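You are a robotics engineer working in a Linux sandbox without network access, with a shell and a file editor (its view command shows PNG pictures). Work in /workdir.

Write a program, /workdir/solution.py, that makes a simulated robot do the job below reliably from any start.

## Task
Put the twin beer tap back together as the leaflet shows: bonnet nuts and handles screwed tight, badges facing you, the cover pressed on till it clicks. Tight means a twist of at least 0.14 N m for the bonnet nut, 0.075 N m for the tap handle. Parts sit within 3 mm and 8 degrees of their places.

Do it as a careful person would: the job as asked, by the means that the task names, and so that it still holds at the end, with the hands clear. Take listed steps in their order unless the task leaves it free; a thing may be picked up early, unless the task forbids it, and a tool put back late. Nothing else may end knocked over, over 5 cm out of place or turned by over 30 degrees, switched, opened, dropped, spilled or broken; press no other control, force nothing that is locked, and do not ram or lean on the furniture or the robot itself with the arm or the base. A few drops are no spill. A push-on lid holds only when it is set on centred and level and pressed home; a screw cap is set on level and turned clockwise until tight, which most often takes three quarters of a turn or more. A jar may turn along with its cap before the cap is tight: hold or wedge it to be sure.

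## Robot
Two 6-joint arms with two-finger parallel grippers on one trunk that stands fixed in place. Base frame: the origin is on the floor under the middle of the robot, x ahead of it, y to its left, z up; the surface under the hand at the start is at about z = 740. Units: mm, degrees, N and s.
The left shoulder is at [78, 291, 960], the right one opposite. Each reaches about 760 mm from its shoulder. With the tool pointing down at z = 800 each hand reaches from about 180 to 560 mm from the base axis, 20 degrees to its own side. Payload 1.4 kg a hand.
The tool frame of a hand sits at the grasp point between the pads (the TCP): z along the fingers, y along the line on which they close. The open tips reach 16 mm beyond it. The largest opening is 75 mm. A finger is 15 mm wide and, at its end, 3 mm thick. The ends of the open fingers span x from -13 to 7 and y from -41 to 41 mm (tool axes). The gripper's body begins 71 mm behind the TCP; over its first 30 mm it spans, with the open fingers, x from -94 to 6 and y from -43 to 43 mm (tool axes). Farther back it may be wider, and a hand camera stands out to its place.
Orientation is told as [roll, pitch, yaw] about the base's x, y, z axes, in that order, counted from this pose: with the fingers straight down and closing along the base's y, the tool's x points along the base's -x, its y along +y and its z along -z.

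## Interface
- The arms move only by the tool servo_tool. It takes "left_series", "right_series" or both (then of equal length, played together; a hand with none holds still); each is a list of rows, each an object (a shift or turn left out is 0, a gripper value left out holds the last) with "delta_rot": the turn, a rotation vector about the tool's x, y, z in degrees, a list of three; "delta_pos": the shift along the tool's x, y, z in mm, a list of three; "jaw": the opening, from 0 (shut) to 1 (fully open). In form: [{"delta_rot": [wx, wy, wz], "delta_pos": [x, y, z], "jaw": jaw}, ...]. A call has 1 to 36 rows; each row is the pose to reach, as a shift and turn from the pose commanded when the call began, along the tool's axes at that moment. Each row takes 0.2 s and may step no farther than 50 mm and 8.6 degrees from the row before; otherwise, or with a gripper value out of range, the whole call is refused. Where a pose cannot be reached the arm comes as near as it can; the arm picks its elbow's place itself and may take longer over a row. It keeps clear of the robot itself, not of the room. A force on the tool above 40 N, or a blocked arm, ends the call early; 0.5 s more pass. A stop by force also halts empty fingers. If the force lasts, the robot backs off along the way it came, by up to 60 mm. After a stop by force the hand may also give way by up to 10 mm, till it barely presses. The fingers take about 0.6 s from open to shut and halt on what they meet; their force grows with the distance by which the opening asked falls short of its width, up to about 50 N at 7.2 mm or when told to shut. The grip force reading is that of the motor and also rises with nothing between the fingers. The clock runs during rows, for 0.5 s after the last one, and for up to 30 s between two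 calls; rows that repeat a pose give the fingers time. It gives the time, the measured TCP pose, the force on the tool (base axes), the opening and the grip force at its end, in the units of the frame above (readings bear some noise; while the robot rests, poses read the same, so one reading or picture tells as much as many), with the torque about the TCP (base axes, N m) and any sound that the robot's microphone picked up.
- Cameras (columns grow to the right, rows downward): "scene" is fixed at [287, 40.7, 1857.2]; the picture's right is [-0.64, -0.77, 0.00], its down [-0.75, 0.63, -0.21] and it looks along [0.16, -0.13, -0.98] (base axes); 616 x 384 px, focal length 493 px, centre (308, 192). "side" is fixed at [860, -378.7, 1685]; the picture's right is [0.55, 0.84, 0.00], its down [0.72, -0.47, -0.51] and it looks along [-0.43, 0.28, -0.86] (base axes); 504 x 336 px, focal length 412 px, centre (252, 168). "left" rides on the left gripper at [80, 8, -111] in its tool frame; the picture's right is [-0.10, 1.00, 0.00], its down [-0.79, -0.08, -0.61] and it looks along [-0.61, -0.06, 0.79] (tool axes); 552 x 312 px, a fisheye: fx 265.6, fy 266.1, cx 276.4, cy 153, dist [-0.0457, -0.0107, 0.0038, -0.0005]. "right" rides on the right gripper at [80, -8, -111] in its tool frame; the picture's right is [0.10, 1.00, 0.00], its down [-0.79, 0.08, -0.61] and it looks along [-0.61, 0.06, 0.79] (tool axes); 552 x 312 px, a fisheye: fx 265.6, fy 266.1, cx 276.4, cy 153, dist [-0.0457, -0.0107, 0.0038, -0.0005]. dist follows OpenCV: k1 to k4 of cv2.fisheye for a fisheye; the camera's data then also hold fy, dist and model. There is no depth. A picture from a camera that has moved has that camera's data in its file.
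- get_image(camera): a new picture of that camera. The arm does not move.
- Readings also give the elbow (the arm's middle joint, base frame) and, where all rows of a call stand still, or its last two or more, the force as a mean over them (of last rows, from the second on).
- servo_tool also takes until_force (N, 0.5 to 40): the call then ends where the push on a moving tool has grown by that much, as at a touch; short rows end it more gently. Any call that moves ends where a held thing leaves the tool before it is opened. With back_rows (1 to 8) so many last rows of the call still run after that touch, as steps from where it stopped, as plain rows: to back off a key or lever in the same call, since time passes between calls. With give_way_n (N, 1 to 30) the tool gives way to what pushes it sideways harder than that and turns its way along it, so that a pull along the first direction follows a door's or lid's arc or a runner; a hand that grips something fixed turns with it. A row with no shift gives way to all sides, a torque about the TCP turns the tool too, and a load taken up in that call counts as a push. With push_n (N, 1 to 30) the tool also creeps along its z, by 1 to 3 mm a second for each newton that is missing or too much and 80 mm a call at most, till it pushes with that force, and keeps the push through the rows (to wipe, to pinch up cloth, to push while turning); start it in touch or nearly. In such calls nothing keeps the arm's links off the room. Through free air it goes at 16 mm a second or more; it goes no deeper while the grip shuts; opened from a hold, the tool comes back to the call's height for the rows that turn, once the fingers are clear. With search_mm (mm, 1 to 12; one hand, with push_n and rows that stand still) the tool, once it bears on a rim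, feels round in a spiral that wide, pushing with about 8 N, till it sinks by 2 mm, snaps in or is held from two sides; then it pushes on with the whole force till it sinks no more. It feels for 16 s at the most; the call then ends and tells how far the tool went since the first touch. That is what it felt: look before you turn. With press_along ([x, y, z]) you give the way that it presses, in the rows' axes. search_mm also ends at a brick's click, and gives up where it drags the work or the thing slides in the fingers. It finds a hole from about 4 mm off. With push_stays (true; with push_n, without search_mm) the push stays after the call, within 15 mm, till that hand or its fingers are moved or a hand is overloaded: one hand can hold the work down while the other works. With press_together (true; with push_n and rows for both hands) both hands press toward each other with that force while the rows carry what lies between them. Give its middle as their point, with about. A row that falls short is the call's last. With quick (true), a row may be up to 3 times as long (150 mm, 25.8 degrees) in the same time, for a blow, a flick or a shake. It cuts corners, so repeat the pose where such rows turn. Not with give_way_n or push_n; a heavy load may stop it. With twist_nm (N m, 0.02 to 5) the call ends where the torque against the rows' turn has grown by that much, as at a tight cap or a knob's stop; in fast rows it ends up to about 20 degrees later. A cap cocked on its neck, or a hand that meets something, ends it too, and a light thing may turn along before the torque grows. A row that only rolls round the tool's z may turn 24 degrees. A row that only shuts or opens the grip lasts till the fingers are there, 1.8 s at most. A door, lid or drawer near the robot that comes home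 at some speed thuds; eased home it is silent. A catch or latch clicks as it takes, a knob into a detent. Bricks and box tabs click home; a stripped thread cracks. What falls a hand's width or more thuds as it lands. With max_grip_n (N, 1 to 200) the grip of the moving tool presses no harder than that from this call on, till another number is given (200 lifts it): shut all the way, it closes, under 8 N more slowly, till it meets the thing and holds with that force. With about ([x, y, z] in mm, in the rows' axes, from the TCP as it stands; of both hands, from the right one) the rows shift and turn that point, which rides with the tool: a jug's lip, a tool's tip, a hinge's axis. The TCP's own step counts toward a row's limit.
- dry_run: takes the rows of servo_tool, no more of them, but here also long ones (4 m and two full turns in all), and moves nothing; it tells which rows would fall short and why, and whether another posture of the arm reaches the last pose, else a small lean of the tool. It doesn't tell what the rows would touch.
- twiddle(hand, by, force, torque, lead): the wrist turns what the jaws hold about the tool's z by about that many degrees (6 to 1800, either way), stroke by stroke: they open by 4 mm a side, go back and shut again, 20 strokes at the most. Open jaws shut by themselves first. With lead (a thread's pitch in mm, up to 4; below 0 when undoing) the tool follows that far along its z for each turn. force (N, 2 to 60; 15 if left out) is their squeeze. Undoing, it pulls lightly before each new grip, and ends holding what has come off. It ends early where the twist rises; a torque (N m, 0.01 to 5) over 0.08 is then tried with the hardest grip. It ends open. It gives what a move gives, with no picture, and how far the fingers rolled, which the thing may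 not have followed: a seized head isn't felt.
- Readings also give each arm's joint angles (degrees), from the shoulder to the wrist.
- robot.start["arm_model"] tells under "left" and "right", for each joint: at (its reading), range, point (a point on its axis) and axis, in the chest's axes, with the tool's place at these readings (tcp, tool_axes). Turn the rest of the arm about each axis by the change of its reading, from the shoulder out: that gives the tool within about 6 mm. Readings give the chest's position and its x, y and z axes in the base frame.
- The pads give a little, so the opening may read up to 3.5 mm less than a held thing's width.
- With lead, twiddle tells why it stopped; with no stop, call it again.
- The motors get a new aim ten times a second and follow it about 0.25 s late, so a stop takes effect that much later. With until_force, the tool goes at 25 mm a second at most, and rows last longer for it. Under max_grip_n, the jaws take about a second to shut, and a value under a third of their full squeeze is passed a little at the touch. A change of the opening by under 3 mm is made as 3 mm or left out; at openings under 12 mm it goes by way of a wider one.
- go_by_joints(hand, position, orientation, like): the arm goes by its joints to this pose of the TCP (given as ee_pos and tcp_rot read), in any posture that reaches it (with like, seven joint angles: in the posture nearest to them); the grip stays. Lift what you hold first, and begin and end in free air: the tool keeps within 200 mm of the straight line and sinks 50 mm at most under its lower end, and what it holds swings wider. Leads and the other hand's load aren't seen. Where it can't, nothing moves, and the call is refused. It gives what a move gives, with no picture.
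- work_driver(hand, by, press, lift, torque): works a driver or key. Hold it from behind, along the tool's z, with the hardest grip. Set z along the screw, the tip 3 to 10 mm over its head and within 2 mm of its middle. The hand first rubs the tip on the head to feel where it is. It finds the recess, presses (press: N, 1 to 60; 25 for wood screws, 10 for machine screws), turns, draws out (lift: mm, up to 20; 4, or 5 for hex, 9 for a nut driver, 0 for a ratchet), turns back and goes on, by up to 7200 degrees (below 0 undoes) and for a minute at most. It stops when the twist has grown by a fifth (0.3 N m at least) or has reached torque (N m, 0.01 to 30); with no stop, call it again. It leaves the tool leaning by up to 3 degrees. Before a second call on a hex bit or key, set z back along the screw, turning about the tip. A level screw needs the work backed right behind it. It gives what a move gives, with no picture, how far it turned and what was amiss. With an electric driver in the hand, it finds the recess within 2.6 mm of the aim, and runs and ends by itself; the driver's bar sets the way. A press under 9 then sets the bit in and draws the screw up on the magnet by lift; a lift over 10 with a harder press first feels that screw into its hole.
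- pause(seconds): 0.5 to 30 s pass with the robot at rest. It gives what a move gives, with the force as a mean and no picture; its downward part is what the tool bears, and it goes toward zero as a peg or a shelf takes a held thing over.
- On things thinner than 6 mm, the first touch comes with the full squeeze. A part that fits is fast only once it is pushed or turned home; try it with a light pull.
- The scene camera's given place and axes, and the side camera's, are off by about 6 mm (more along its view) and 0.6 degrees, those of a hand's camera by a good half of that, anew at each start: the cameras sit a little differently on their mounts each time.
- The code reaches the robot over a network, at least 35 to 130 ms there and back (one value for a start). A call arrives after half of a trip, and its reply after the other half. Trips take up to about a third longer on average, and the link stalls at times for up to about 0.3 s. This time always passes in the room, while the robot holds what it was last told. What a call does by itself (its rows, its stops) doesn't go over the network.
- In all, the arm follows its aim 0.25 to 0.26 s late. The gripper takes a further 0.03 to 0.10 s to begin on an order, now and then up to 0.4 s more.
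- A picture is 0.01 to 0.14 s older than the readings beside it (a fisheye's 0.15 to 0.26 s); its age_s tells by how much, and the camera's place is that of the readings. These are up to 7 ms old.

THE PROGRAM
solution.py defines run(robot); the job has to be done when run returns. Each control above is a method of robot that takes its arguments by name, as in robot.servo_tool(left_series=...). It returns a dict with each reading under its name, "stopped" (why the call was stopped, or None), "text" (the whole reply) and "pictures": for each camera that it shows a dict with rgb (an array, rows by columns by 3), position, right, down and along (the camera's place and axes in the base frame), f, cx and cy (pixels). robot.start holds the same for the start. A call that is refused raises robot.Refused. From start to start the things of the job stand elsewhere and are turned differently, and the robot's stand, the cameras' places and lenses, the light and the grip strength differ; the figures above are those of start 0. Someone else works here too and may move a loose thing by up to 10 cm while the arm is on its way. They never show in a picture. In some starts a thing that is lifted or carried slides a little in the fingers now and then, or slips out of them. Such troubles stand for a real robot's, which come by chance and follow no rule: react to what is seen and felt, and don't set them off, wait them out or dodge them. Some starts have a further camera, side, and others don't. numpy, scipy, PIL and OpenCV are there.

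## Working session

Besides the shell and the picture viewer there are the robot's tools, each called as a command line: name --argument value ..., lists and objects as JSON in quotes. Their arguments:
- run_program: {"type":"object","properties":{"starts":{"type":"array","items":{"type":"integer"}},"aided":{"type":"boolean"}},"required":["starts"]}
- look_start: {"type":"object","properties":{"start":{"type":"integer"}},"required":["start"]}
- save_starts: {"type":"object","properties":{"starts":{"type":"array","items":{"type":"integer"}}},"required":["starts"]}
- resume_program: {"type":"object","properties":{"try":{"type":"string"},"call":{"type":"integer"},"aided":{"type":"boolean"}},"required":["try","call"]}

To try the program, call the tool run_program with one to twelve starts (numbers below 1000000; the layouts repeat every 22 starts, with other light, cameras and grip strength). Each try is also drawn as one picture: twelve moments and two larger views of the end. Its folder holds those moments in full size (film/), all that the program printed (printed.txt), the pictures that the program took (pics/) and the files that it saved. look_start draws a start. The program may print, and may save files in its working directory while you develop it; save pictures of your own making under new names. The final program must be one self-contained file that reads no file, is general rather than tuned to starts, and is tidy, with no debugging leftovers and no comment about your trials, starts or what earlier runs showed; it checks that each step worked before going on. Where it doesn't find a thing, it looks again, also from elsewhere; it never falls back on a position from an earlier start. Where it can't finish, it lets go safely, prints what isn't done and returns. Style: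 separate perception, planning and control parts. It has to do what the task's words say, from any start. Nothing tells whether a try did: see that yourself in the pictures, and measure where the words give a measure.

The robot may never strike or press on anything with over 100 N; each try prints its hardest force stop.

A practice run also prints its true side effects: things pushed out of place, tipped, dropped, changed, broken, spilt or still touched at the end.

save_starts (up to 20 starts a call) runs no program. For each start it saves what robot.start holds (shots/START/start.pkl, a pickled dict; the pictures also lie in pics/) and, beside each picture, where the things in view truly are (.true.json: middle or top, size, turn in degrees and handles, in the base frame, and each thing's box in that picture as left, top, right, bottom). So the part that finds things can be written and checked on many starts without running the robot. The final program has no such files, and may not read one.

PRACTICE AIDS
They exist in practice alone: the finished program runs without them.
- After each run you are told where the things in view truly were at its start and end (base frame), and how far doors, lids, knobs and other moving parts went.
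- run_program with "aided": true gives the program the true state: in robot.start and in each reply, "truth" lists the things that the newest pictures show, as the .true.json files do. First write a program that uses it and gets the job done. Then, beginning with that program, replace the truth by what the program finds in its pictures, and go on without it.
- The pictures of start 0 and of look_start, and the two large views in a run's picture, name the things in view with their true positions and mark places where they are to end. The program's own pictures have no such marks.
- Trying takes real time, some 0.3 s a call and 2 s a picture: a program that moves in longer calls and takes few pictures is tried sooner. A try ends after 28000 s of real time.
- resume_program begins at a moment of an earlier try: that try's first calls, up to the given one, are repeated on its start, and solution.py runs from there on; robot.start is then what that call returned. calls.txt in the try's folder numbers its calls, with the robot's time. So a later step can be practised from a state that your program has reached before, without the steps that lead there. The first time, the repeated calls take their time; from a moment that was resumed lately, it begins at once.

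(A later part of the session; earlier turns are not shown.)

```bash
cd /workdir && cat src/q_cell.py src/r_carry.py
```

```text
# ----------------------------------------------------------------------------
# Control: both arms in their surroundings, and looking round
# ----------------------------------------------------------------------------

class Cell:
    """The two arms and what is known of the things round them."""

    def __init__(self, robot):
        self.robot, self.survey = robot, Survey()
        self.arms = {side: Arm(robot, side, self.survey) for side in SIDES}
        self.fixed_cameras = [name for name in robot.start.get("pictures", ["scene"]) if name not in SIDES]
        self.usable, self.pictures, self.parts = [], [], []

    def clutter(self, without=None):
        """The solids of the parts that are not on the tap."""
        return [solid for part in self.parts if part is not without and part.match > 0.55 for solid in part.solids()]

    def other(self, arm):
        return self.arms["left" if arm.side == "right" else "right"]

    def room(self, arm, without=None):
        return Room(self.survey.solids() + self.clutter(without), self.other(arm).body())

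    def park(self, arm):
        goal = inverse(Pose((240, 290 * sign_of(arm.side), 1010), TOOL_DOWN), arm.side)
        if joint_way(arm.joints, goal) > 40:
            arm.travel(goal, self.room(arm))

    def picture(self, camera):
        """A new picture in which the robot's own parts are marked as hiding what lies behind them."""
        if camera in SIDES:
            picture = self.arms[camera].picture()
        else:
            picture = Picture(camera, self.robot.get_image(camera=camera)["pictures"][camera])
            self.survey.place(picture)
        for side in SIDES:
            if side != camera:
                picture.cover_balls(self.arms[side].body())
        return picture

    def view(self, arm, target, turn, lean, distance, blockers=None):
        """Brings a hand's camera to bear on a point and takes a picture; None if the hand cannot go there."""
        yaw = heading(target - shoulder(arm.side)) + turn
        tool = view_pose(self.survey.mounts[arm.side], target, yaw, lean, distance)
        joints = self.survey.joints_for(arm.side, tool)
        if joint_room(joints) < 3 or blockers and blockers.hide([target + 3 * UP], tool(self.survey.mounts[arm.side].p))[0]:
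            return None
        room = self.room(arm)
        if room.gap(arm.balls(joints)) < 20:
            return None
        try:
            arm.travel(joints, room)
        except NoWay:
            return None
        return self.picture(arm.side)

    def find_tap(self):
        survey = self.survey
        for arm in self.arms.values():
            self.park(arm)
        self.pictures = [self.picture(camera) for camera in self.fixed_cameras + list(SIDES)]
        fixed = self.pictures[:-2]
        if not (survey.find_tap(fixed[:1]) or survey.find_tap(self.pictures)):
            raise Trouble("the tap is not in sight")
        for picture in fixed:
            survey.align([picture])
            survey.improve(picture)
        survey.find_others(self.pictures)
        self.stock_boards()

    def stock_boards(self):
        self.parts = [Part(kind, self.survey.pose(side + " board") @ racked(kind, side))
                      for side in SIDES for kind in (LEVER, BADGE) if side + " board" in self.survey.known]

    def calibrate(self, arm):
        """Learns how this arm's readings err, by looking at its fingers and at the tap from several places."""
        survey, tap = self.survey, self.survey.pose("tap")
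        shots = []
        for opening in (24, 75):
            arm.grip(opening)
            shots.append((arm.picture(), arm.width))
        survey.mounts[arm.side], fit = find_mount(shots, survey.mounts[arm.side])
        dbg("mount", arm.side, survey.mounts[arm.side].p, fit)  # DBG
        body, board = tap((-40, 0, 60)), tap((-90, 270 * sign_of(arm.side), 0))
        pictures = []
        for target, turn, lean, distance in ((board, 0, 10, 330), (body, 0, 20, 330), (body, 30, 30, 300), (body, -30, 35, 280),
                                             (body, 0, 45, 260), (body, 0, 10, 260), (board, 0, 35, 250)):
            views = (self.view(arm, target, turn, lean, distance + extra) for extra in (0, 60, 120, 180))
            pictures += itertools.islice(filter(None, views), 1)
        if len(pictures) >= 3 and survey.align(pictures[:4]) > 0.5:
            self.usable.append(arm)
            for picture in pictures:
                survey.improve(picture)
            self.pictures += pictures
        self.park(arm)

    def look_round(self):
        """Finds the tap, calibrates the arms that can reach it, and then finds the boards exactly."""
        survey = self.survey
        self.find_tap()
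        for arm in self.arms.values():
            if norm((survey.pose("tap")((NECK_X, 0, 0)) - shoulder(arm.side))[:2]) < 740:
                self.calibrate(arm)
        if not self.usable:
            raise Trouble("neither hand's camera could be matched with the tap")
        blind = [side for side in SIDES if self.arms[side] not in self.usable]
        self.pictures = [picture for picture in self.pictures if picture.name not in blind]
        for picture in self.pictures:
            survey.place(picture)
        survey.find_others(self.pictures[::2])
        for picture in self.pictures:
            survey.improve(picture, survey.known)
        for picture in self.pictures:
            survey.place(picture)
        self.stock_boards()
        self.take_stock(self.pictures, LOOSE_KINDS)

    def sights(self, pictures):
        hulls = [hull for part in self.parts if part.kind not in LOOSE_KINDS for hull in part.hulls()]
        return [Sight(picture, self.survey, hulls) for picture in pictures]

    def take_stock(self, pictures, kinds, limit=10):
        """Adds the likely places of parts of these kinds to the list."""
        for found in find_parts(self.sights(pictures), self.survey, kinds, limit):
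            if not any(part.kind is found.kind and overlap(part, found) for part in self.parts):
                self.parts.append(found)
        dbg("stock", [(p.kind.name[:4], *p.middle.astype(int).tolist(), round(float(p.match), 2)) for p in self.parts])  # DBG

    def close_views(self, part):
        """Pictures of a part from two sides, taken by the nearest hand."""
        arm = min(self.usable, key=lambda arm: norm(part.middle - shoulder(arm.side)))
        self.park(self.other(arm))
        others = [other for other in self.parts if other.match > 0.7 and not overlap(other, part)]
        blockers, pictures = Solids(self.survey.solids() + [solid for other in others for solid in other.solids()]), []
        for turns in ((-20, -40, 0, -60), (25, 45, 10, 65)):
            for distance, lean, turn in itertools.product((220, 290, 380), (20, 30, 10, 40, 50, 0), turns):
                picture = self.view(arm, part.middle, turn, lean, distance, blockers)
                if picture:
                    self.survey.improve(picture, self.survey.known, self.clutter())
                    pictures.append(picture)
                    break
        return pictures

    def inspect(self, guess):
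        """Looks closely at a guess; gives the part as it truly lies, or None, and the pictures."""
        pictures = self.close_views(guess)
        if guess.kind not in LOOSE_KINDS:
            return guess, pictures
        guess.match = 0.0
        if not pictures:
            return None, pictures
        sights = self.sights(pictures)
        part = measure_part(guess.kind, guess.middle, sights, self.survey)
        dbg("inspect", part.kind.name, part.middle, part.tilt, part.match)  # DBG
        if part.match < 0.62:
            return None, pictures
        for k, other in enumerate(self.parts):
            near = norm(other.middle - part.middle) < 70 + other.kind.height / 2
            if near and other.kind in LOOSE_KINDS and other.match > 0.45:
                self.parts[k] = other = measure_part(other.kind, other.middle, sights, self.survey)
                if overlap(other, part) and other.kind is not part.kind and other.match > part.match + 0.03:
                    return None, pictures
        self.parts = [other for other in self.parts if other is not guess and not overlap(other, part)] + [part]
        return part, pictures

    def search(self, kind, places):
        """Looks for parts of one kind anew, with the fixed cameras and with the hands' cameras turned on these places."""
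        pictures = []
        for place in places:
            arm = min(self.usable, key=lambda arm: norm(place - shoulder(arm.side)))
            self.park(self.other(arm))
            for turn in (-25, 25):
                views = (self.view(arm, place, turn, lean, distance) for distance in (300, 370, 450) for lean in (10, 20, 0, 35))
                pictures += itertools.islice(filter(None, views), 1)
        for arm in self.arms.values():
            self.park(arm)
        pictures += [self.picture(camera) for camera in self.fixed_cameras]
        for picture in pictures:
            self.survey.improve(picture, self.survey.known, self.clutter())
        self.take_stock(pictures, [kind])

    def find(self, kind, side, wanted, lost_at=None):
        """A part for the seat on this side, of which `wanted` are still loose, with close pictures of it."""
        tap = self.survey.pose("tap")
        rounds = [[], [tap((-170, y, 0)) for y in (250, 0, -250)], [tap((60, y, 0)) for y in (330, 110, -110, -330)],
                  [tap((x, y, 0)) for x in (-280, -40) for y in (450, 150, -150, -450)]]
        if lost_at is not None:
            rounds[0] = [lost_at * [1, 1, 0] + TABLE * UP]
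        for number, places in enumerate(rounds):
            if places:
                if number % 3 == 0:
                    self.parts = [part for part in self.parts if part.match > 0]
                self.search(kind, places)
            for _ in range(4):
                guesses = sorted((part for part in self.parts if part.kind is kind and part.match > 0.4),
                                 key=lambda part: -part.match)
                guesses = [guess for guess in guesses[:wanted] if guess.match > guesses[0].match - 0.25]
                if guesses:
                    part, pictures = self.inspect(max(guesses, key=lambda guess: tap.inv(guess.middle)[1] * sign_of(side)))
                    if part:
                        return part, pictures
        raise Hopeless("no %s could be found" % kind.name)


# ----------------------------------------------------------------------------
# Control: taking a part, carrying it and setting it in place
# ----------------------------------------------------------------------------

class Carry:
    """One part on its way, from the grasp to the release. Heights are those of its foot over its place."""

    def __init__(self, cell, part, pick, place):
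        self.cell, self.survey, self.arm = cell, cell.survey, cell.arms[pick.side]
        self.part, self.kind, self.pick, self.place = part, part.kind, pick, place
        self.target = self.survey.pose("tap").inv @ place.tool @ place.grasp.pose.inv
        self.aside = np.zeros(3)

    @property
    def pose(self):
        return self.survey.pose("part")

    @property
    def holding(self):
        return self.survey.holder is not None and self.arm.width > self.pick.grasp.width - 4.5

    def look(self):
        """Takes a picture and fits the part and the fixed things to it; tells how well the part fitted."""
        picture = self.cell.picture(self.arm.side)
        if self.survey.holder:
            if not self.holding:
                raise Trouble("the %s slipped out of the fingers" % self.kind.name)
            self.survey.allow_for_slide(picture)
        fits = self.survey.improve(picture, self.survey.known + ["part"], self.cell.clutter(self.part))
        snap(picture, self.survey, fits)  # DBG
        rep(self)  # DBG
        return fits.get("part", 0.0)

    def approach(self, pictures):
        """Brings the open fingers round the part, checking on the way that it is still there."""
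        arm, survey, pick, part = self.arm, self.survey, self.pick, self.part
        frame = pick.tool @ pick.grasp.pose.inv
        if part.kind not in LOOSE_KINDS:
            survey.follow(part.kind.shape, frame, [2, 2, 0.5, 2, 2, 2])
        else:
            survey.follow(part.kind.shape, frame, [3, 3, 0.4, 1, 1, 6] if part.still else [3, 3, 2, 5, 5, 5])
        for picture in pictures:
            survey.improve(picture, ["part"], self.cell.clutter(part))
        self.cell.park(self.cell.other(arm))
        arm.travel(arm.joints_for(pick.tool.shifted(pick.way)), self.cell.room(arm), pick.opening)
        for share in (1.0, 0.4):
            arm.move((self.pose @ pick.grasp.pose).shifted(share * pick.way), within=3)
            if self.look() < 0.4:
                raise Trouble("the %s is no longer where it was" % part.kind.name)
        tool = self.pose @ pick.grasp.pose
        arm.move(tool.shifted(0.1 * pick.way), within=1.0)
        arm.glide(tool, step=3)
        return tool

    def take(self, pictures):
        arm, survey, grasp, kind = self.arm, self.survey, self.pick.grasp, self.kind
        tool = self.approach(pictures)
        arm.grip(0)
        dbg("gripped", arm.width, grasp.width)  # DBG
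        if not -3.0 < arm.width - grasp.width < 2.5:
            arm.grip(self.pick.opening)
            arm.glide(tool.shifted(self.pick.way))
            raise Trouble("the fingers missed the %s" % kind.name)
        self.cell.parts.remove(self.part)
        survey.loosen("part", np.r_[np.abs(tool.R[:, 1]) * 3 + 0.5, [5 if kind is BADGE else 2] * 3])
        survey.hand_over(arm.side)
        survey.observe(lambda x: nudged_pose(survey.part_pose, survey.state("part", x))(grasp.centred)[:, 1],
                       [0.1] * len(grasp.centred))
        heights = np.linspace(0, kind.height, 5)
        arm.load = placed(np.array([(0, 0, z, kind.radius + 1) for z in heights]), survey.held)
        arm.glide(tool.shifted(self.pick.way))
        self.look()

    def tool_for(self, pose):
        """The pose of the tool that gives the held part this one."""
        held = self.survey.held
        if self.kind not in LOOSE_KINDS:
            return pose @ held.inv
        R = swing(self.place.tool.R @ held.axis, pose.axis) @ self.place.tool.R
        return Pose(pose.p - R @ held.p, R)

    @property
    def seat(self):
        return self.survey.pose("tap") @ self.target

    @property
    def height(self):
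        return self.pose.p[2] - self.seat.p[2]

    def station(self, height, ahead=0.0, tilt=0.0, across=0.0):
        """The part's pose near its place; `ahead` is away from the hand's camera, and a tilt lowers the near edge."""
        onward = unit((self.place.tool.axis - self.place.tool.R[:, 0]) * [1, 1, 0])
        sideways = cross(UP, onward)
        shift = self.aside + height * UP + ahead * onward + across * sideways
        return self.seat.shifted(shift).turned(rotation(-tilt * sideways))

    def bring(self):
        self.arm.travel(self.arm.joints_for(self.tool_for(self.station(self.place.way[2]))), self.cell.room(self.arm))
        self.look()

    def hover(self, *station, within=1.2):
        """Holds the part at a station in free air, looking until the pictures agree."""
        for _ in range(3):
            self.arm.move(self.tool_for(self.station(*station)))
            self.look()
            if norm((self.pose.p - self.station(*station).p) * [1, 1, 0.4]) < within:
                break

    def stroke(self, keys):
        """Runs through (rows, pose of the part, downward push) in one go, and looks where the part has got to."""
        aims = [self.arm.aim]
        for rows, pose, push in keys:
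            start, goal = aims[-1], self.arm.aim_for(self.tool_for(pose), -push * UP, pose.p)
            aims += [start.toward(goal, (k + 1) / rows) for k in range(rows)]
        self.arm.send(aims[1:])
        self.survey.strained(self.arm.side, 2)
        self.look()

    def drag_in(self, edge, tilt, lead, sway=3.0):
        """Sets the part down tilted and a little too far, and drags it back, swaying, till its low edge is caught."""
        self.hover(edge + 5, lead, tilt, within=2.0)
        keys = [(4, self.station(edge - 3, lead, tilt), 0.0)]
        for k, share in enumerate(np.minimum(np.arange(1, 9) / 6, 1)):
            keys.append((2, self.station(edge - 3 - share, lead - (lead + 2.5) * share, tilt, sway * (-1) ** k), 3 * share))
        for k, share in enumerate(np.linspace(1, 0, 7)):
            keys.append((2, self.station(edge - 4, -2.5 * share, tilt * max(0, 1.2 * share - 0.2), sway * share * (-1) ** k), 3.0))
        self.stroke(keys)

    def work_down(self, height, sway=2.0, rows=24):
        """Lowers the part to this height while circling, so that it finds its way past edges."""
        start, keys = self.height, []
        for k in range(1, rows + 1):
            ahead, across, _ = circle(6)[k % 6] * sway * min(1.0, (rows - k) / 6)
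            keys.append((1, self.station(start + (height - start) * min(1.0, 1.5 * k / rows), ahead, 0, across), 0.0))
        self.stroke(keys)

    def pass_edge(self, edge, tilt):
        """Gets the part's foot past an edge at this height; with a tilt below zero the part goes over it as a cap."""
        for lead in (2.5, 3.5, 1.5, 4.5, 2.5, 0.5):
            dbg("TRY edge", self.kind.name, lead)  # DBG
            self.drag_in(edge, tilt, lead)
            if edge - 2.3 < self.height < edge - 0.8 or edge > 8 and self.height > edge - 2.3:
                self.work_down(max(edge - 7, -1), 1.5, 18)
            if self.height < edge - 2.3:
                return
            self.survey.strained(self.arm.side, 1)
        raise Trouble("the %s does not go into its place" % self.kind.name)

    def lower(self, height, slack):
        """Works the part down till it is within `slack` of this height."""
        for deeper, sway in ((1, 2), (4, 3), (7, 3), (7, 4)):
            dbg("TRY lower", self.kind.name, height, deeper)  # DBG
            self.work_down(height - deeper, sway)
            if self.height < height + slack:
                return
        raise Trouble("the %s does not go down" % self.kind.name)

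    def insert(self, side):
        """Sets the part on its seat, or on the start of its thread."""
        kind, survey = self.kind, self.survey
        edge = ENTRY_HEIGHTS[kind] - SEAT_HEIGHTS[kind]
        if kind in (FRICTION_RING, NUT, HANDLE):
            top = (0, 0, LEVER.height)
            self.aside = (survey.pose(side + " lever")(top) - (survey.pose("tap") @ seat_of(LEVER, side))(top)) * [1, 1, 0]
        if kind is FRICTION_RING:
            self.hover(edge + 4)
            self.lower(edge - 9, 4.0)
            self.aside = np.zeros(3)
            self.lower(2.0, 2.5)
        elif kind is NUT:
            self.aside *= 0.5
            self.hover(edge - kind.height + 7)
            self.lower(edge - kind.height - 4, 3.0)
            self.aside = np.zeros(3)
            self.hover(THREAD_LENGTH + 6)
            self.lower(THREAD_LENGTH - 2, 3.5)
        else:
            self.pass_edge(edge, {COVER: -5.0, HANDLE: -8.0}.get(kind, 8.0))
            if kind in (LEVER, HANDLE, BADGE):
                self.aside = np.zeros(3)
                self.lower(THREAD_LENGTH if kind is HANDLE else 0.0, 2.5)

    def set_down(self):
        """Lowers the part on to the table."""
        self.hover(6.0, within=2.5)
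        self.arm.glide(self.tool_for(self.station(0.5)), step=3)

    def release(self):
        """Opens the fingers and draws the hand away."""
        arm, tool = self.arm, self.arm.pose
        self.survey.hand_over(None)
        arm.grip(self.place.opening)
        arm.load = np.zeros((0, 4))
        upright_handle = self.kind is HANDLE and self.pose.axis[2] > 0.7
        arm.glide(tool.shifted(-50 * tool.axis if upright_handle else self.place.way))
        self.survey.strained(arm.side, 1)
        self.survey.loosen("part", [1, 1, 1.5, 3, 3, 3])
```

```bash
cd /workdir && cat src/s_fasten.py src/t_job.py src/z_run.py dev/dbg.py
```

```text
# ----------------------------------------------------------------------------
# Control: pressing and screwing
# ----------------------------------------------------------------------------

class Fastening:
    """A hand that comes from above to a part which already sits on the tap."""

    def __init__(self, cell, kind, side):
        self.cell, self.survey, self.kind, self.side = cell, cell.survey, kind, side
        self.arm = self.R = self.pinch = self.grip_height = self.sweep = None

    @property
    def seat(self):
        return self.survey.pose("tap") @ seat_of(self.kind, self.side)

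    def tool(self, height, turn=0.0):
        """The tool's pose at a part that is this high over its seat."""
        return Pose(self.seat((0, 0, self.grip_height + height)), rz(turn) @ self.R) @ Pose(-self.pinch)

    def look(self):
        picture = self.cell.picture(self.arm.side)
        fits = self.survey.improve(picture, self.survey.known + ["part"], self.cell.clutter())
        snap(picture, self.survey, fits)  # DBG
        rep(self)  # DBG
        return fits.get("part", 0.0)

    def come(self, grip_height, pinch, opening, sweeps):
        """Chooses the hand, its pose and the width of its strokes, and brings it to just above the part."""
        cell, survey = self.cell, self.survey
        self.grip_height, self.pinch = grip_height, pinch
        room, place = Room(survey.solids() + cell.clutter()), self.seat((0, 0, grip_height))
        options = [(cost + 0.4 * rank, tool, arm, sweep) for rank, sweep in enumerate(sweeps) for arm in cell.usable
                   for cost, tool in [Reach(survey, arm.side, room).from_above(place, pinch, opening, sweep)]]
        cost, tool, self.arm, self.sweep = min(options, key=first)
        dbg("from above", cost, self.arm.side, self.sweep, tool and angle(tool.axis, -UP))  # DBG
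        if cost == np.inf:
            raise Hopeless("no hand can come to the %s from above" % self.kind.name)
        self.R = tool.R
        cell.park(cell.other(self.arm))
        room = Room(room.solids.list + self.kind.shape.at(survey.pose("part")), cell.other(self.arm).body())
        self.arm.travel(self.arm.joints_for(self.tool(45, self.sweep / 2)), room, opening)
        for height in (40, 15):
            self.arm.move(self.tool(height, self.sweep / 2))
            fit = self.look()
        if fit < 0.4:
            raise Trouble("the %s is not on its place" % self.kind.name)

    def press(self):
        """Presses on the part with shut fingertips till it clicks."""
        self.come(self.kind.height, np.array([1.0, 0.0, FINGER_TIP]), 0, [0])
        arm = self.arm
        for spot in (np.zeros(3), *(9 * circle(3))):
            arm.move(self.tool(7).shifted(spot), within=1.2)
            arm.glide(self.tool(0).shifted(spot), step=2)
            top, clicked = self.seat((0, 0, self.grip_height)) + spot, False
            for force in (4, 8, 12, 16, 20, 24, 28, 32):
                aim = arm.aim_for(self.tool(0).shifted(spot), -force * UP, top)
                stopped = arm.send([arm.aim.toward(aim, share) for share in (0.4, 0.8, 1.0)])
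                clicked = arm.heard("snap") or arm.heard("click")
                if clicked or stopped:
                    break
            arm.glide(self.tool(0).shifted(spot), step=6)
            arm.glide(self.tool(20).shifted(spot))
            self.survey.strained(arm.side, 1)
            if clicked:
                return
        raise Trouble("the %s did not click" % self.kind.name)

    def arc(self, start, end, height, sink=0.0):
        shares = np.linspace(0, 1, math.ceil(abs(end - start) / 7) + 1)
        return [self.arm.aim_for(self.tool(height - sink * share, start + share * (end - start))) for share in shares]

    @property
    def turn(self):
        """How far the tool stands turned from the middle of its stroke."""
        return turn_of(self.arm.pose.R @ self.R.T)[2]

    def screw(self):
        """Turns the part clockwise, stroke by stroke, till it resists with well over the twist that is asked."""
        grip_height, width, force = (21, 33.0, 30) if self.kind is NUT else (70, 22.5, 20)
        opening = width + 12
        self.come(grip_height, DEEP_PINCH, opening, (120, 90, 60, 36))
        arm, half = self.arm, self.sweep / 2
        turned, running, tight = 0.0, [], False
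        arm.move(self.tool(THREAD_LENGTH, half), within=1.5)
        while not tight and turned < 2200:
            height = max(0.0, THREAD_LENGTH - THREAD_PITCH * turned / 360)
            arm.grip(0, force)
            if abs(arm.width - width) > 3:
                break
            stopped = arm.send(self.arc(half, -half, height, 1.5), twist_nm=0.2)
            turned += half - self.turn
            usual = np.median(running) if len(running) > 2 else 0.08
            running.append(arm.torque[2])
            dbg("STROKE", turned, arm.torque[2], arm.width, bool(stopped))  # DBG
            if stopped or arm.torque[2] > usual + 0.12:
                tight = self.resists(height, opening, force, usual + 0.15)
            self.go_back(half, height, opening)
            if len(running) % 3 == 0:
                self.survey.loosen("part", [0.3, 0.3, 1.5, 1, 1, 1])
                self.look()
        arm.glide(self.tool(45, half))
        if not tight:
            raise Trouble("the %s did not come tight" % self.kind.name)
        return turned

    def go_back(self, end, height, opening):
        start = self.turn
        self.arm.grip(opening)
        self.arm.send(self.arc(start, end, height))

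    def resists(self, height, opening, force, torque):
        """Takes a new grip and turns in short steps; tells whether the part held against this torque."""
        arm, half = self.arm, self.sweep / 2
        self.go_back(half, height, opening)
        arm.grip(0, force)
        felt = []
        for start in half - 9.0 * np.arange(4):
            arm.send(self.arc(start, start - 9, height))
            felt.append(arm.torque[2])
        dbg("RESISTS", np.array(felt), torque)  # DBG
        return max(felt) > torque


# ----------------------------------------------------------------------------
# The job
# ----------------------------------------------------------------------------

STEPS = [(COVER, "left")] + [(kind, side) for kind in (SEAT_RING, LEVER, FRICTION_RING, NUT, HANDLE, BADGE) for side in SIDES]


class Job:
    """Works through the leaflet's steps."""

    def __init__(self, cell):
        self.cell, self.survey = cell, cell.survey
        self.steps, self.carry, self.lost_at = list(STEPS), None, None

    def choose_route(self, part, side, may_rest):
        """The Holds for the part's next move, and whether that move ends on its seat."""
        cell = self.cell
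        routes = Routes(self.survey, [arm.side for arm in cell.usable], Room(self.survey.solids() + cell.clutter(part)), part)
        direct = routes.to_seat(side)
        dbg("direct", direct[0], direct[1] and (direct[1].side, angle(direct[1].tool.axis, -UP), angle(direct[2].tool.axis, -UP)))  # DBG
        if part.kind in LOOSE_KINDS and direct[0] > (3.0 if may_rest else 99.0):
            cost, pick, place = routes.to_table(side)
            dbg("to table", cost)  # DBG
            if cost < np.inf:
                return pick, place, False
        if direct[0] == np.inf:
            raise Trouble("no hand can take the %s from where it lies" % part.kind.name)
        return direct[1], direct[2], True

    def move_part(self, kind, side, may_rest):
        """Moves a part on to its seat, or else to a better spot on the table; tells whether it is on its seat."""
        wanted = sum(other is kind for other, _ in self.steps)
        part, pictures = self.cell.find(kind, side, wanted, self.lost_at)
        self.lost_at = None
        pick, place, seated = self.choose_route(part, side, may_rest)
        self.carry = carry = Carry(self.cell, part, pick, place)
        carry.take(pictures)
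        carry.bring()
        if seated:
            carry.insert(side)
        else:
            carry.set_down()
        carry.release()
        if not seated:
            self.cell.parts.append(Part(kind, carry.pose))
        return seated

    def let_go(self):
        """After a mishap: sets down what is still held, and notes where to look for the part."""
        carry, cell = self.carry, self.cell
        if carry is None:
            return
        arm = carry.arm
        self.lost_at, self.carry = carry.pose.p, None
        if carry.holding:
            self.lost_at = self.lay_down(carry)
        self.survey.hand_over(None)
        arm.load = np.zeros((0, 4))
        if carry.part in cell.parts and carry.kind in LOOSE_KINDS:
            cell.parts.remove(carry.part)
        arm.grip(max(arm.width, carry.pick.opening))
        arm.glide(arm.pose.shifted(25 * UP))

    def lay_down(self, carry):
        """Takes the held part to a free spot on the table, turned as it is; gives that spot."""
        arm, room = carry.arm, self.cell.room(carry.arm)
        arm.glide(arm.pose.shifted(UP * max(0.0, carry.place.way[2] - carry.height)))
        for spot in free_spots(self.survey, room, carry.kind, arm.side):
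            R = leaning(heading(spot - shoulder(arm.side)), min(angle(arm.pose.axis, -UP), 40))
            lowest = (np.concatenate(carry.kind.shape.hulls) @ (R @ self.survey.held.R).T + R @ self.survey.held.p)[:, 2].min()
            tool = Pose(spot + UP * max(2 - lowest, 22), R)
            try:
                arm.travel(arm.joints_for(tool.shifted(50 * UP)), room)
            except Trouble:
                continue
            arm.glide(tool, step=6)
            return spot
        return carry.pose.p

    def fit(self, kind, side):
        """Does one step of the leaflet, trying again after mishaps."""
        rests = 0
        for attempt in range(8):
            try:
                if not self.move_part(kind, side, rests < 1):
                    rests += 1
                    continue
                self.fasten(kind, side)
                return
            except Trouble as trouble:
                dbg("TROUBLE", kind.name, side, trouble)  # DBG
                self.let_go()
                if isinstance(trouble, Hopeless) or attempt == 7:
                    raise

    def fasten(self, kind, side):
        survey, carry = self.survey, self.carry
        if kind in (FRICTION_RING, NUT, HANDLE):
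            survey.loosen(side + " lever", [4, 0.5])
        carry.look()
        if kind is COVER:
            Fastening(self.cell, kind, side).press()
        elif kind in (NUT, HANDLE):
            Fastening(self.cell, kind, side).screw()
        survey.mount(kind, side)
        self.carry = None

    def work(self):
        while self.steps:
            dbg("STEP", self.steps[0][0].name, self.steps[0][1])  # DBG
            self.fit(*self.steps[0])
            del self.steps[0]
            checkpoint(self, len(self.steps))  # DBG


def run(robot):
    robot = Counted(robot)  # DBG
    cell = Cell(robot)
    job = Job(cell)
    try:
        cell.look_round()
        checkpoint(job, len(job.steps))  # DBG
        job.work()
    except (Trouble, robot.Refused) as trouble:
        print("Stopped: %s." % trouble)
        print("Not done: %s." % ", ".join(kind.name if kind is COVER else "%s %s" % (side, kind.name) for kind, side in job.steps))
    for arm in cell.arms.values():
        try:
            cell.park(arm)
        except (Trouble, robot.Refused) as trouble:
            print("The %s hand could not be parked: %s." % (arm.side, trouble))


# ---- development only ----
import pickle, time, os
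_LOG = []
def dbg(*a):
    if not _LOG: _LOG.append(open('log.txt', 'a'))
    print(*[np.round(v, 2).tolist() if isinstance(v, np.ndarray) else round(v, 2) if isinstance(v, float) else v for v in a], file=_LOG[0], flush=True)
TRACE = []
def words(reply):
    return ' / '.join(l for l in reply['text'].split('\n') if l.strip() and not l.startswith(('left_', 'right_', 'time', 'chest', 'left joints allow', 'right joints allow')))
def trace(arm, aims, opening, options):
    TRACE.append((arm.side, aims[-1].p, aims[-1].R, arm.joints, arm.reply[arm.side + '_joint angles'], arm.force, arm.torque, len(aims)))
    dbg('  send', arm.side[0], len(aims), 'to', arm.pose.p.round(1), 'err', (arm.reading.p - aims[-1].p).round(1), turn_of(arm.reading.R @ aims[-1].R.T).round(1), 'F', arm.force, 'T', arm.torque, 'w', arm.width, arm.reply[arm.side + '_finger_force'], options or '', words(arm.reply))
def pack(p):
    return dict(name=p.name, png=cv2.imencode('.png', p.rgb)[1], data=p.data, camera=(p.camera.p, p.camera.R), joints=p.joints, free=np.packbits(p.free > .5), tool=p.tool and (p.tool.p, p.tool.R), width=getattr(p, 'width', None))
def unpack(d):
    p = Picture(d['name'], dict(d['data'], rgb=cv2.imdecode(d['png'], 1))); p.camera = Pose(*d['camera']); p.joints = d['joints']
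    p.free = np.unpackbits(d['free'])[:p.free.size].reshape(p.free.shape).astype(np.float32); p.tool = d['tool'] and Pose(*d['tool']); p.width = d['width']; return p
def pack_survey(S):
    return dict(x=S.x.copy(), covariance=S.covariance.copy(), mounts={s: (m.p, m.R) for s, m in S.mounts.items()}, known=list(S.known), furniture=S.furniture, leaflet=S.leaflet, joints=dict(S.joints))
def unpack_survey(d, S=None):
    S = S or Survey(); n = len(d['x']); S.x[:n] = d['x']; S.covariance[:n, :n] = d['covariance']; S.mounts = {s: Pose(*m) for s, m in d['mounts'].items()}
    S.known, S.furniture = list(d['known']), d['furniture']; S.joints.update(d['joints']); S.leaflet = d.get('leaflet'); return S
SNAP = [0]; LAST = [{}]
def snap(picture, S, fits, names=('tap', 'part')):
    k = 3; uv = picture.pixels(S.pose('part')((0, 0, 10))); x0, y0 = int(uv[0]) - 55, int(uv[1]) - 60
    M = np.array([[k, 0, -x0 * k + 1], [0, k, -y0 * k + 1]], float)
    im = cv2.warpAffine((255 * (picture.rgb / 255) ** .75).astype(np.uint8), M, (330, 360), flags=cv2.INTER_CUBIC)
    for n, c in [('tap', (0, 255, 255)), ('part', (255, 0, 255))] + [(n, (255, 255, 0)) for n in S.known if 'lever' in n]:
        pts = S.pose(n)(S.shapes[n].edges(S.pose(n), picture.camera.p)[0])
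        for a in picture.pixels(pts) @ M[:, :2].T + M[:, 2]:
            if abs(a).max() < 1e4: cv2.circle(im, tuple(np.round(a).astype(int)), 1 if n == 'part' else 0, c, -1)
    im = np.ascontiguousarray(im[::-1, ::-1]); SNAP[0] += 1
    cv2.putText(im, '%d %s' % (SNAP[0], {n[:1]: round(v, 2) for n, v in fits.items()}), (3, 13), 0, .4, (255, 255, 0), 1, cv2.LINE_AA)
    cv2.imwrite('s_%03d.png' % SNAP[0], im[..., ::-1]); LAST[0] = fits
class Counted:
    def __init__(s, robot, n=0): s._r, s.n, s.start, s.Refused = robot, n, robot.start, robot.Refused
    def __getattr__(s, name):
        def call(**k):
            s.n += 1; r = getattr(s._r, name)(**k)
            if r.get('truth'): s.truth = r['truth']
            return r
        return call
def all_kinds(): return {k.name: k for k in LOOSE_KINDS + (LEVER, BADGE)}
def checkpoint(J, name):
    C = J.cell; S = C.survey
    d = dict(n=C.robot.n, survey=pack_survey(S), parts=[(p.kind.name, p.pose.p, p.pose.R, p.match) for p in C.parts], usable=[a.side for a in C.usable], fixed=C.fixed_cameras,
             steps=[(k.name, s) for k, s in J.steps], arms={s: (a.aim.p, a.aim.R, a.lag) for s, a in C.arms.items()})
    pickle.dump(d, open('cp_%s.pkl' % name, 'wb')); dbg('CHECKPOINT', name, 'call', d['n'], 'real %.0f cpu %.0f' % (time.time() - T0, time.process_time()))
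T0 = time.time()
def restore(robot, path):
    d = pickle.load(open('/workdir/runs/' + path, 'rb')); C = Cell(Counted(robot, d['n'])); S = C.survey; K = all_kinds(); J = Job(C)
    C.parts = [Part(K[n], Pose(p, R), m) for n, p, R, m in d['parts']]; C.usable = [C.arms[s] for s in d['usable']]; C.fixed_cameras = d['fixed']
    J.steps = [(K[n], s) for n, s in d['steps']]
    for step in STEPS:
        if step not in J.steps: S.mount(*step)
    unpack_survey(d['survey'], S)
    for s, (p, R, lag) in d['arms'].items(): C.arms[s].aim, C.arms[s].lag = Pose(p, R), lag
    return J
TRUE_NAMES = {'cover': 'manifold cover', 'handle': 'tap handle'}
def true_of(C, kind, near):
    T = [t for t in getattr(C.robot, 'truth', []) if TRUE_NAMES.get(kind.name, kind.name) in t['name']]
    return min(T, key=lambda t: norm(np.array(t['centre']) - near), default={'centre': None})
def rep(K):
    C = K.cell; S = C.survey; P = S.pose('part'); mid = P((0, 0, K.kind.height / 2)); t = true_of(C, K.kind, mid); off = S.pose('tap').R.T @ (P.p - K.seat.p)
    dbg('T', SNAP[0], K.kind.name[:6], 'H' if S.holder else '-', 'fit %.2f' % LAST[0].get('part', 0), 'off', off.round(1), 'tilt', round(angle(P.axis, UP)), 'F', K.arm.force.round(0).astype(int),
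        *(('true', round(t['foot_top_z'][0] - K.seat.p[2], 1), 't%d' % t['tilt'], 'e-t', (mid - t['centre']).round(0).astype(int)) if t['centre'] else ()),
        *[(n[0], S.state(n).round(0).astype(int).tolist()) for n in S.known if 'lever' in n])
```

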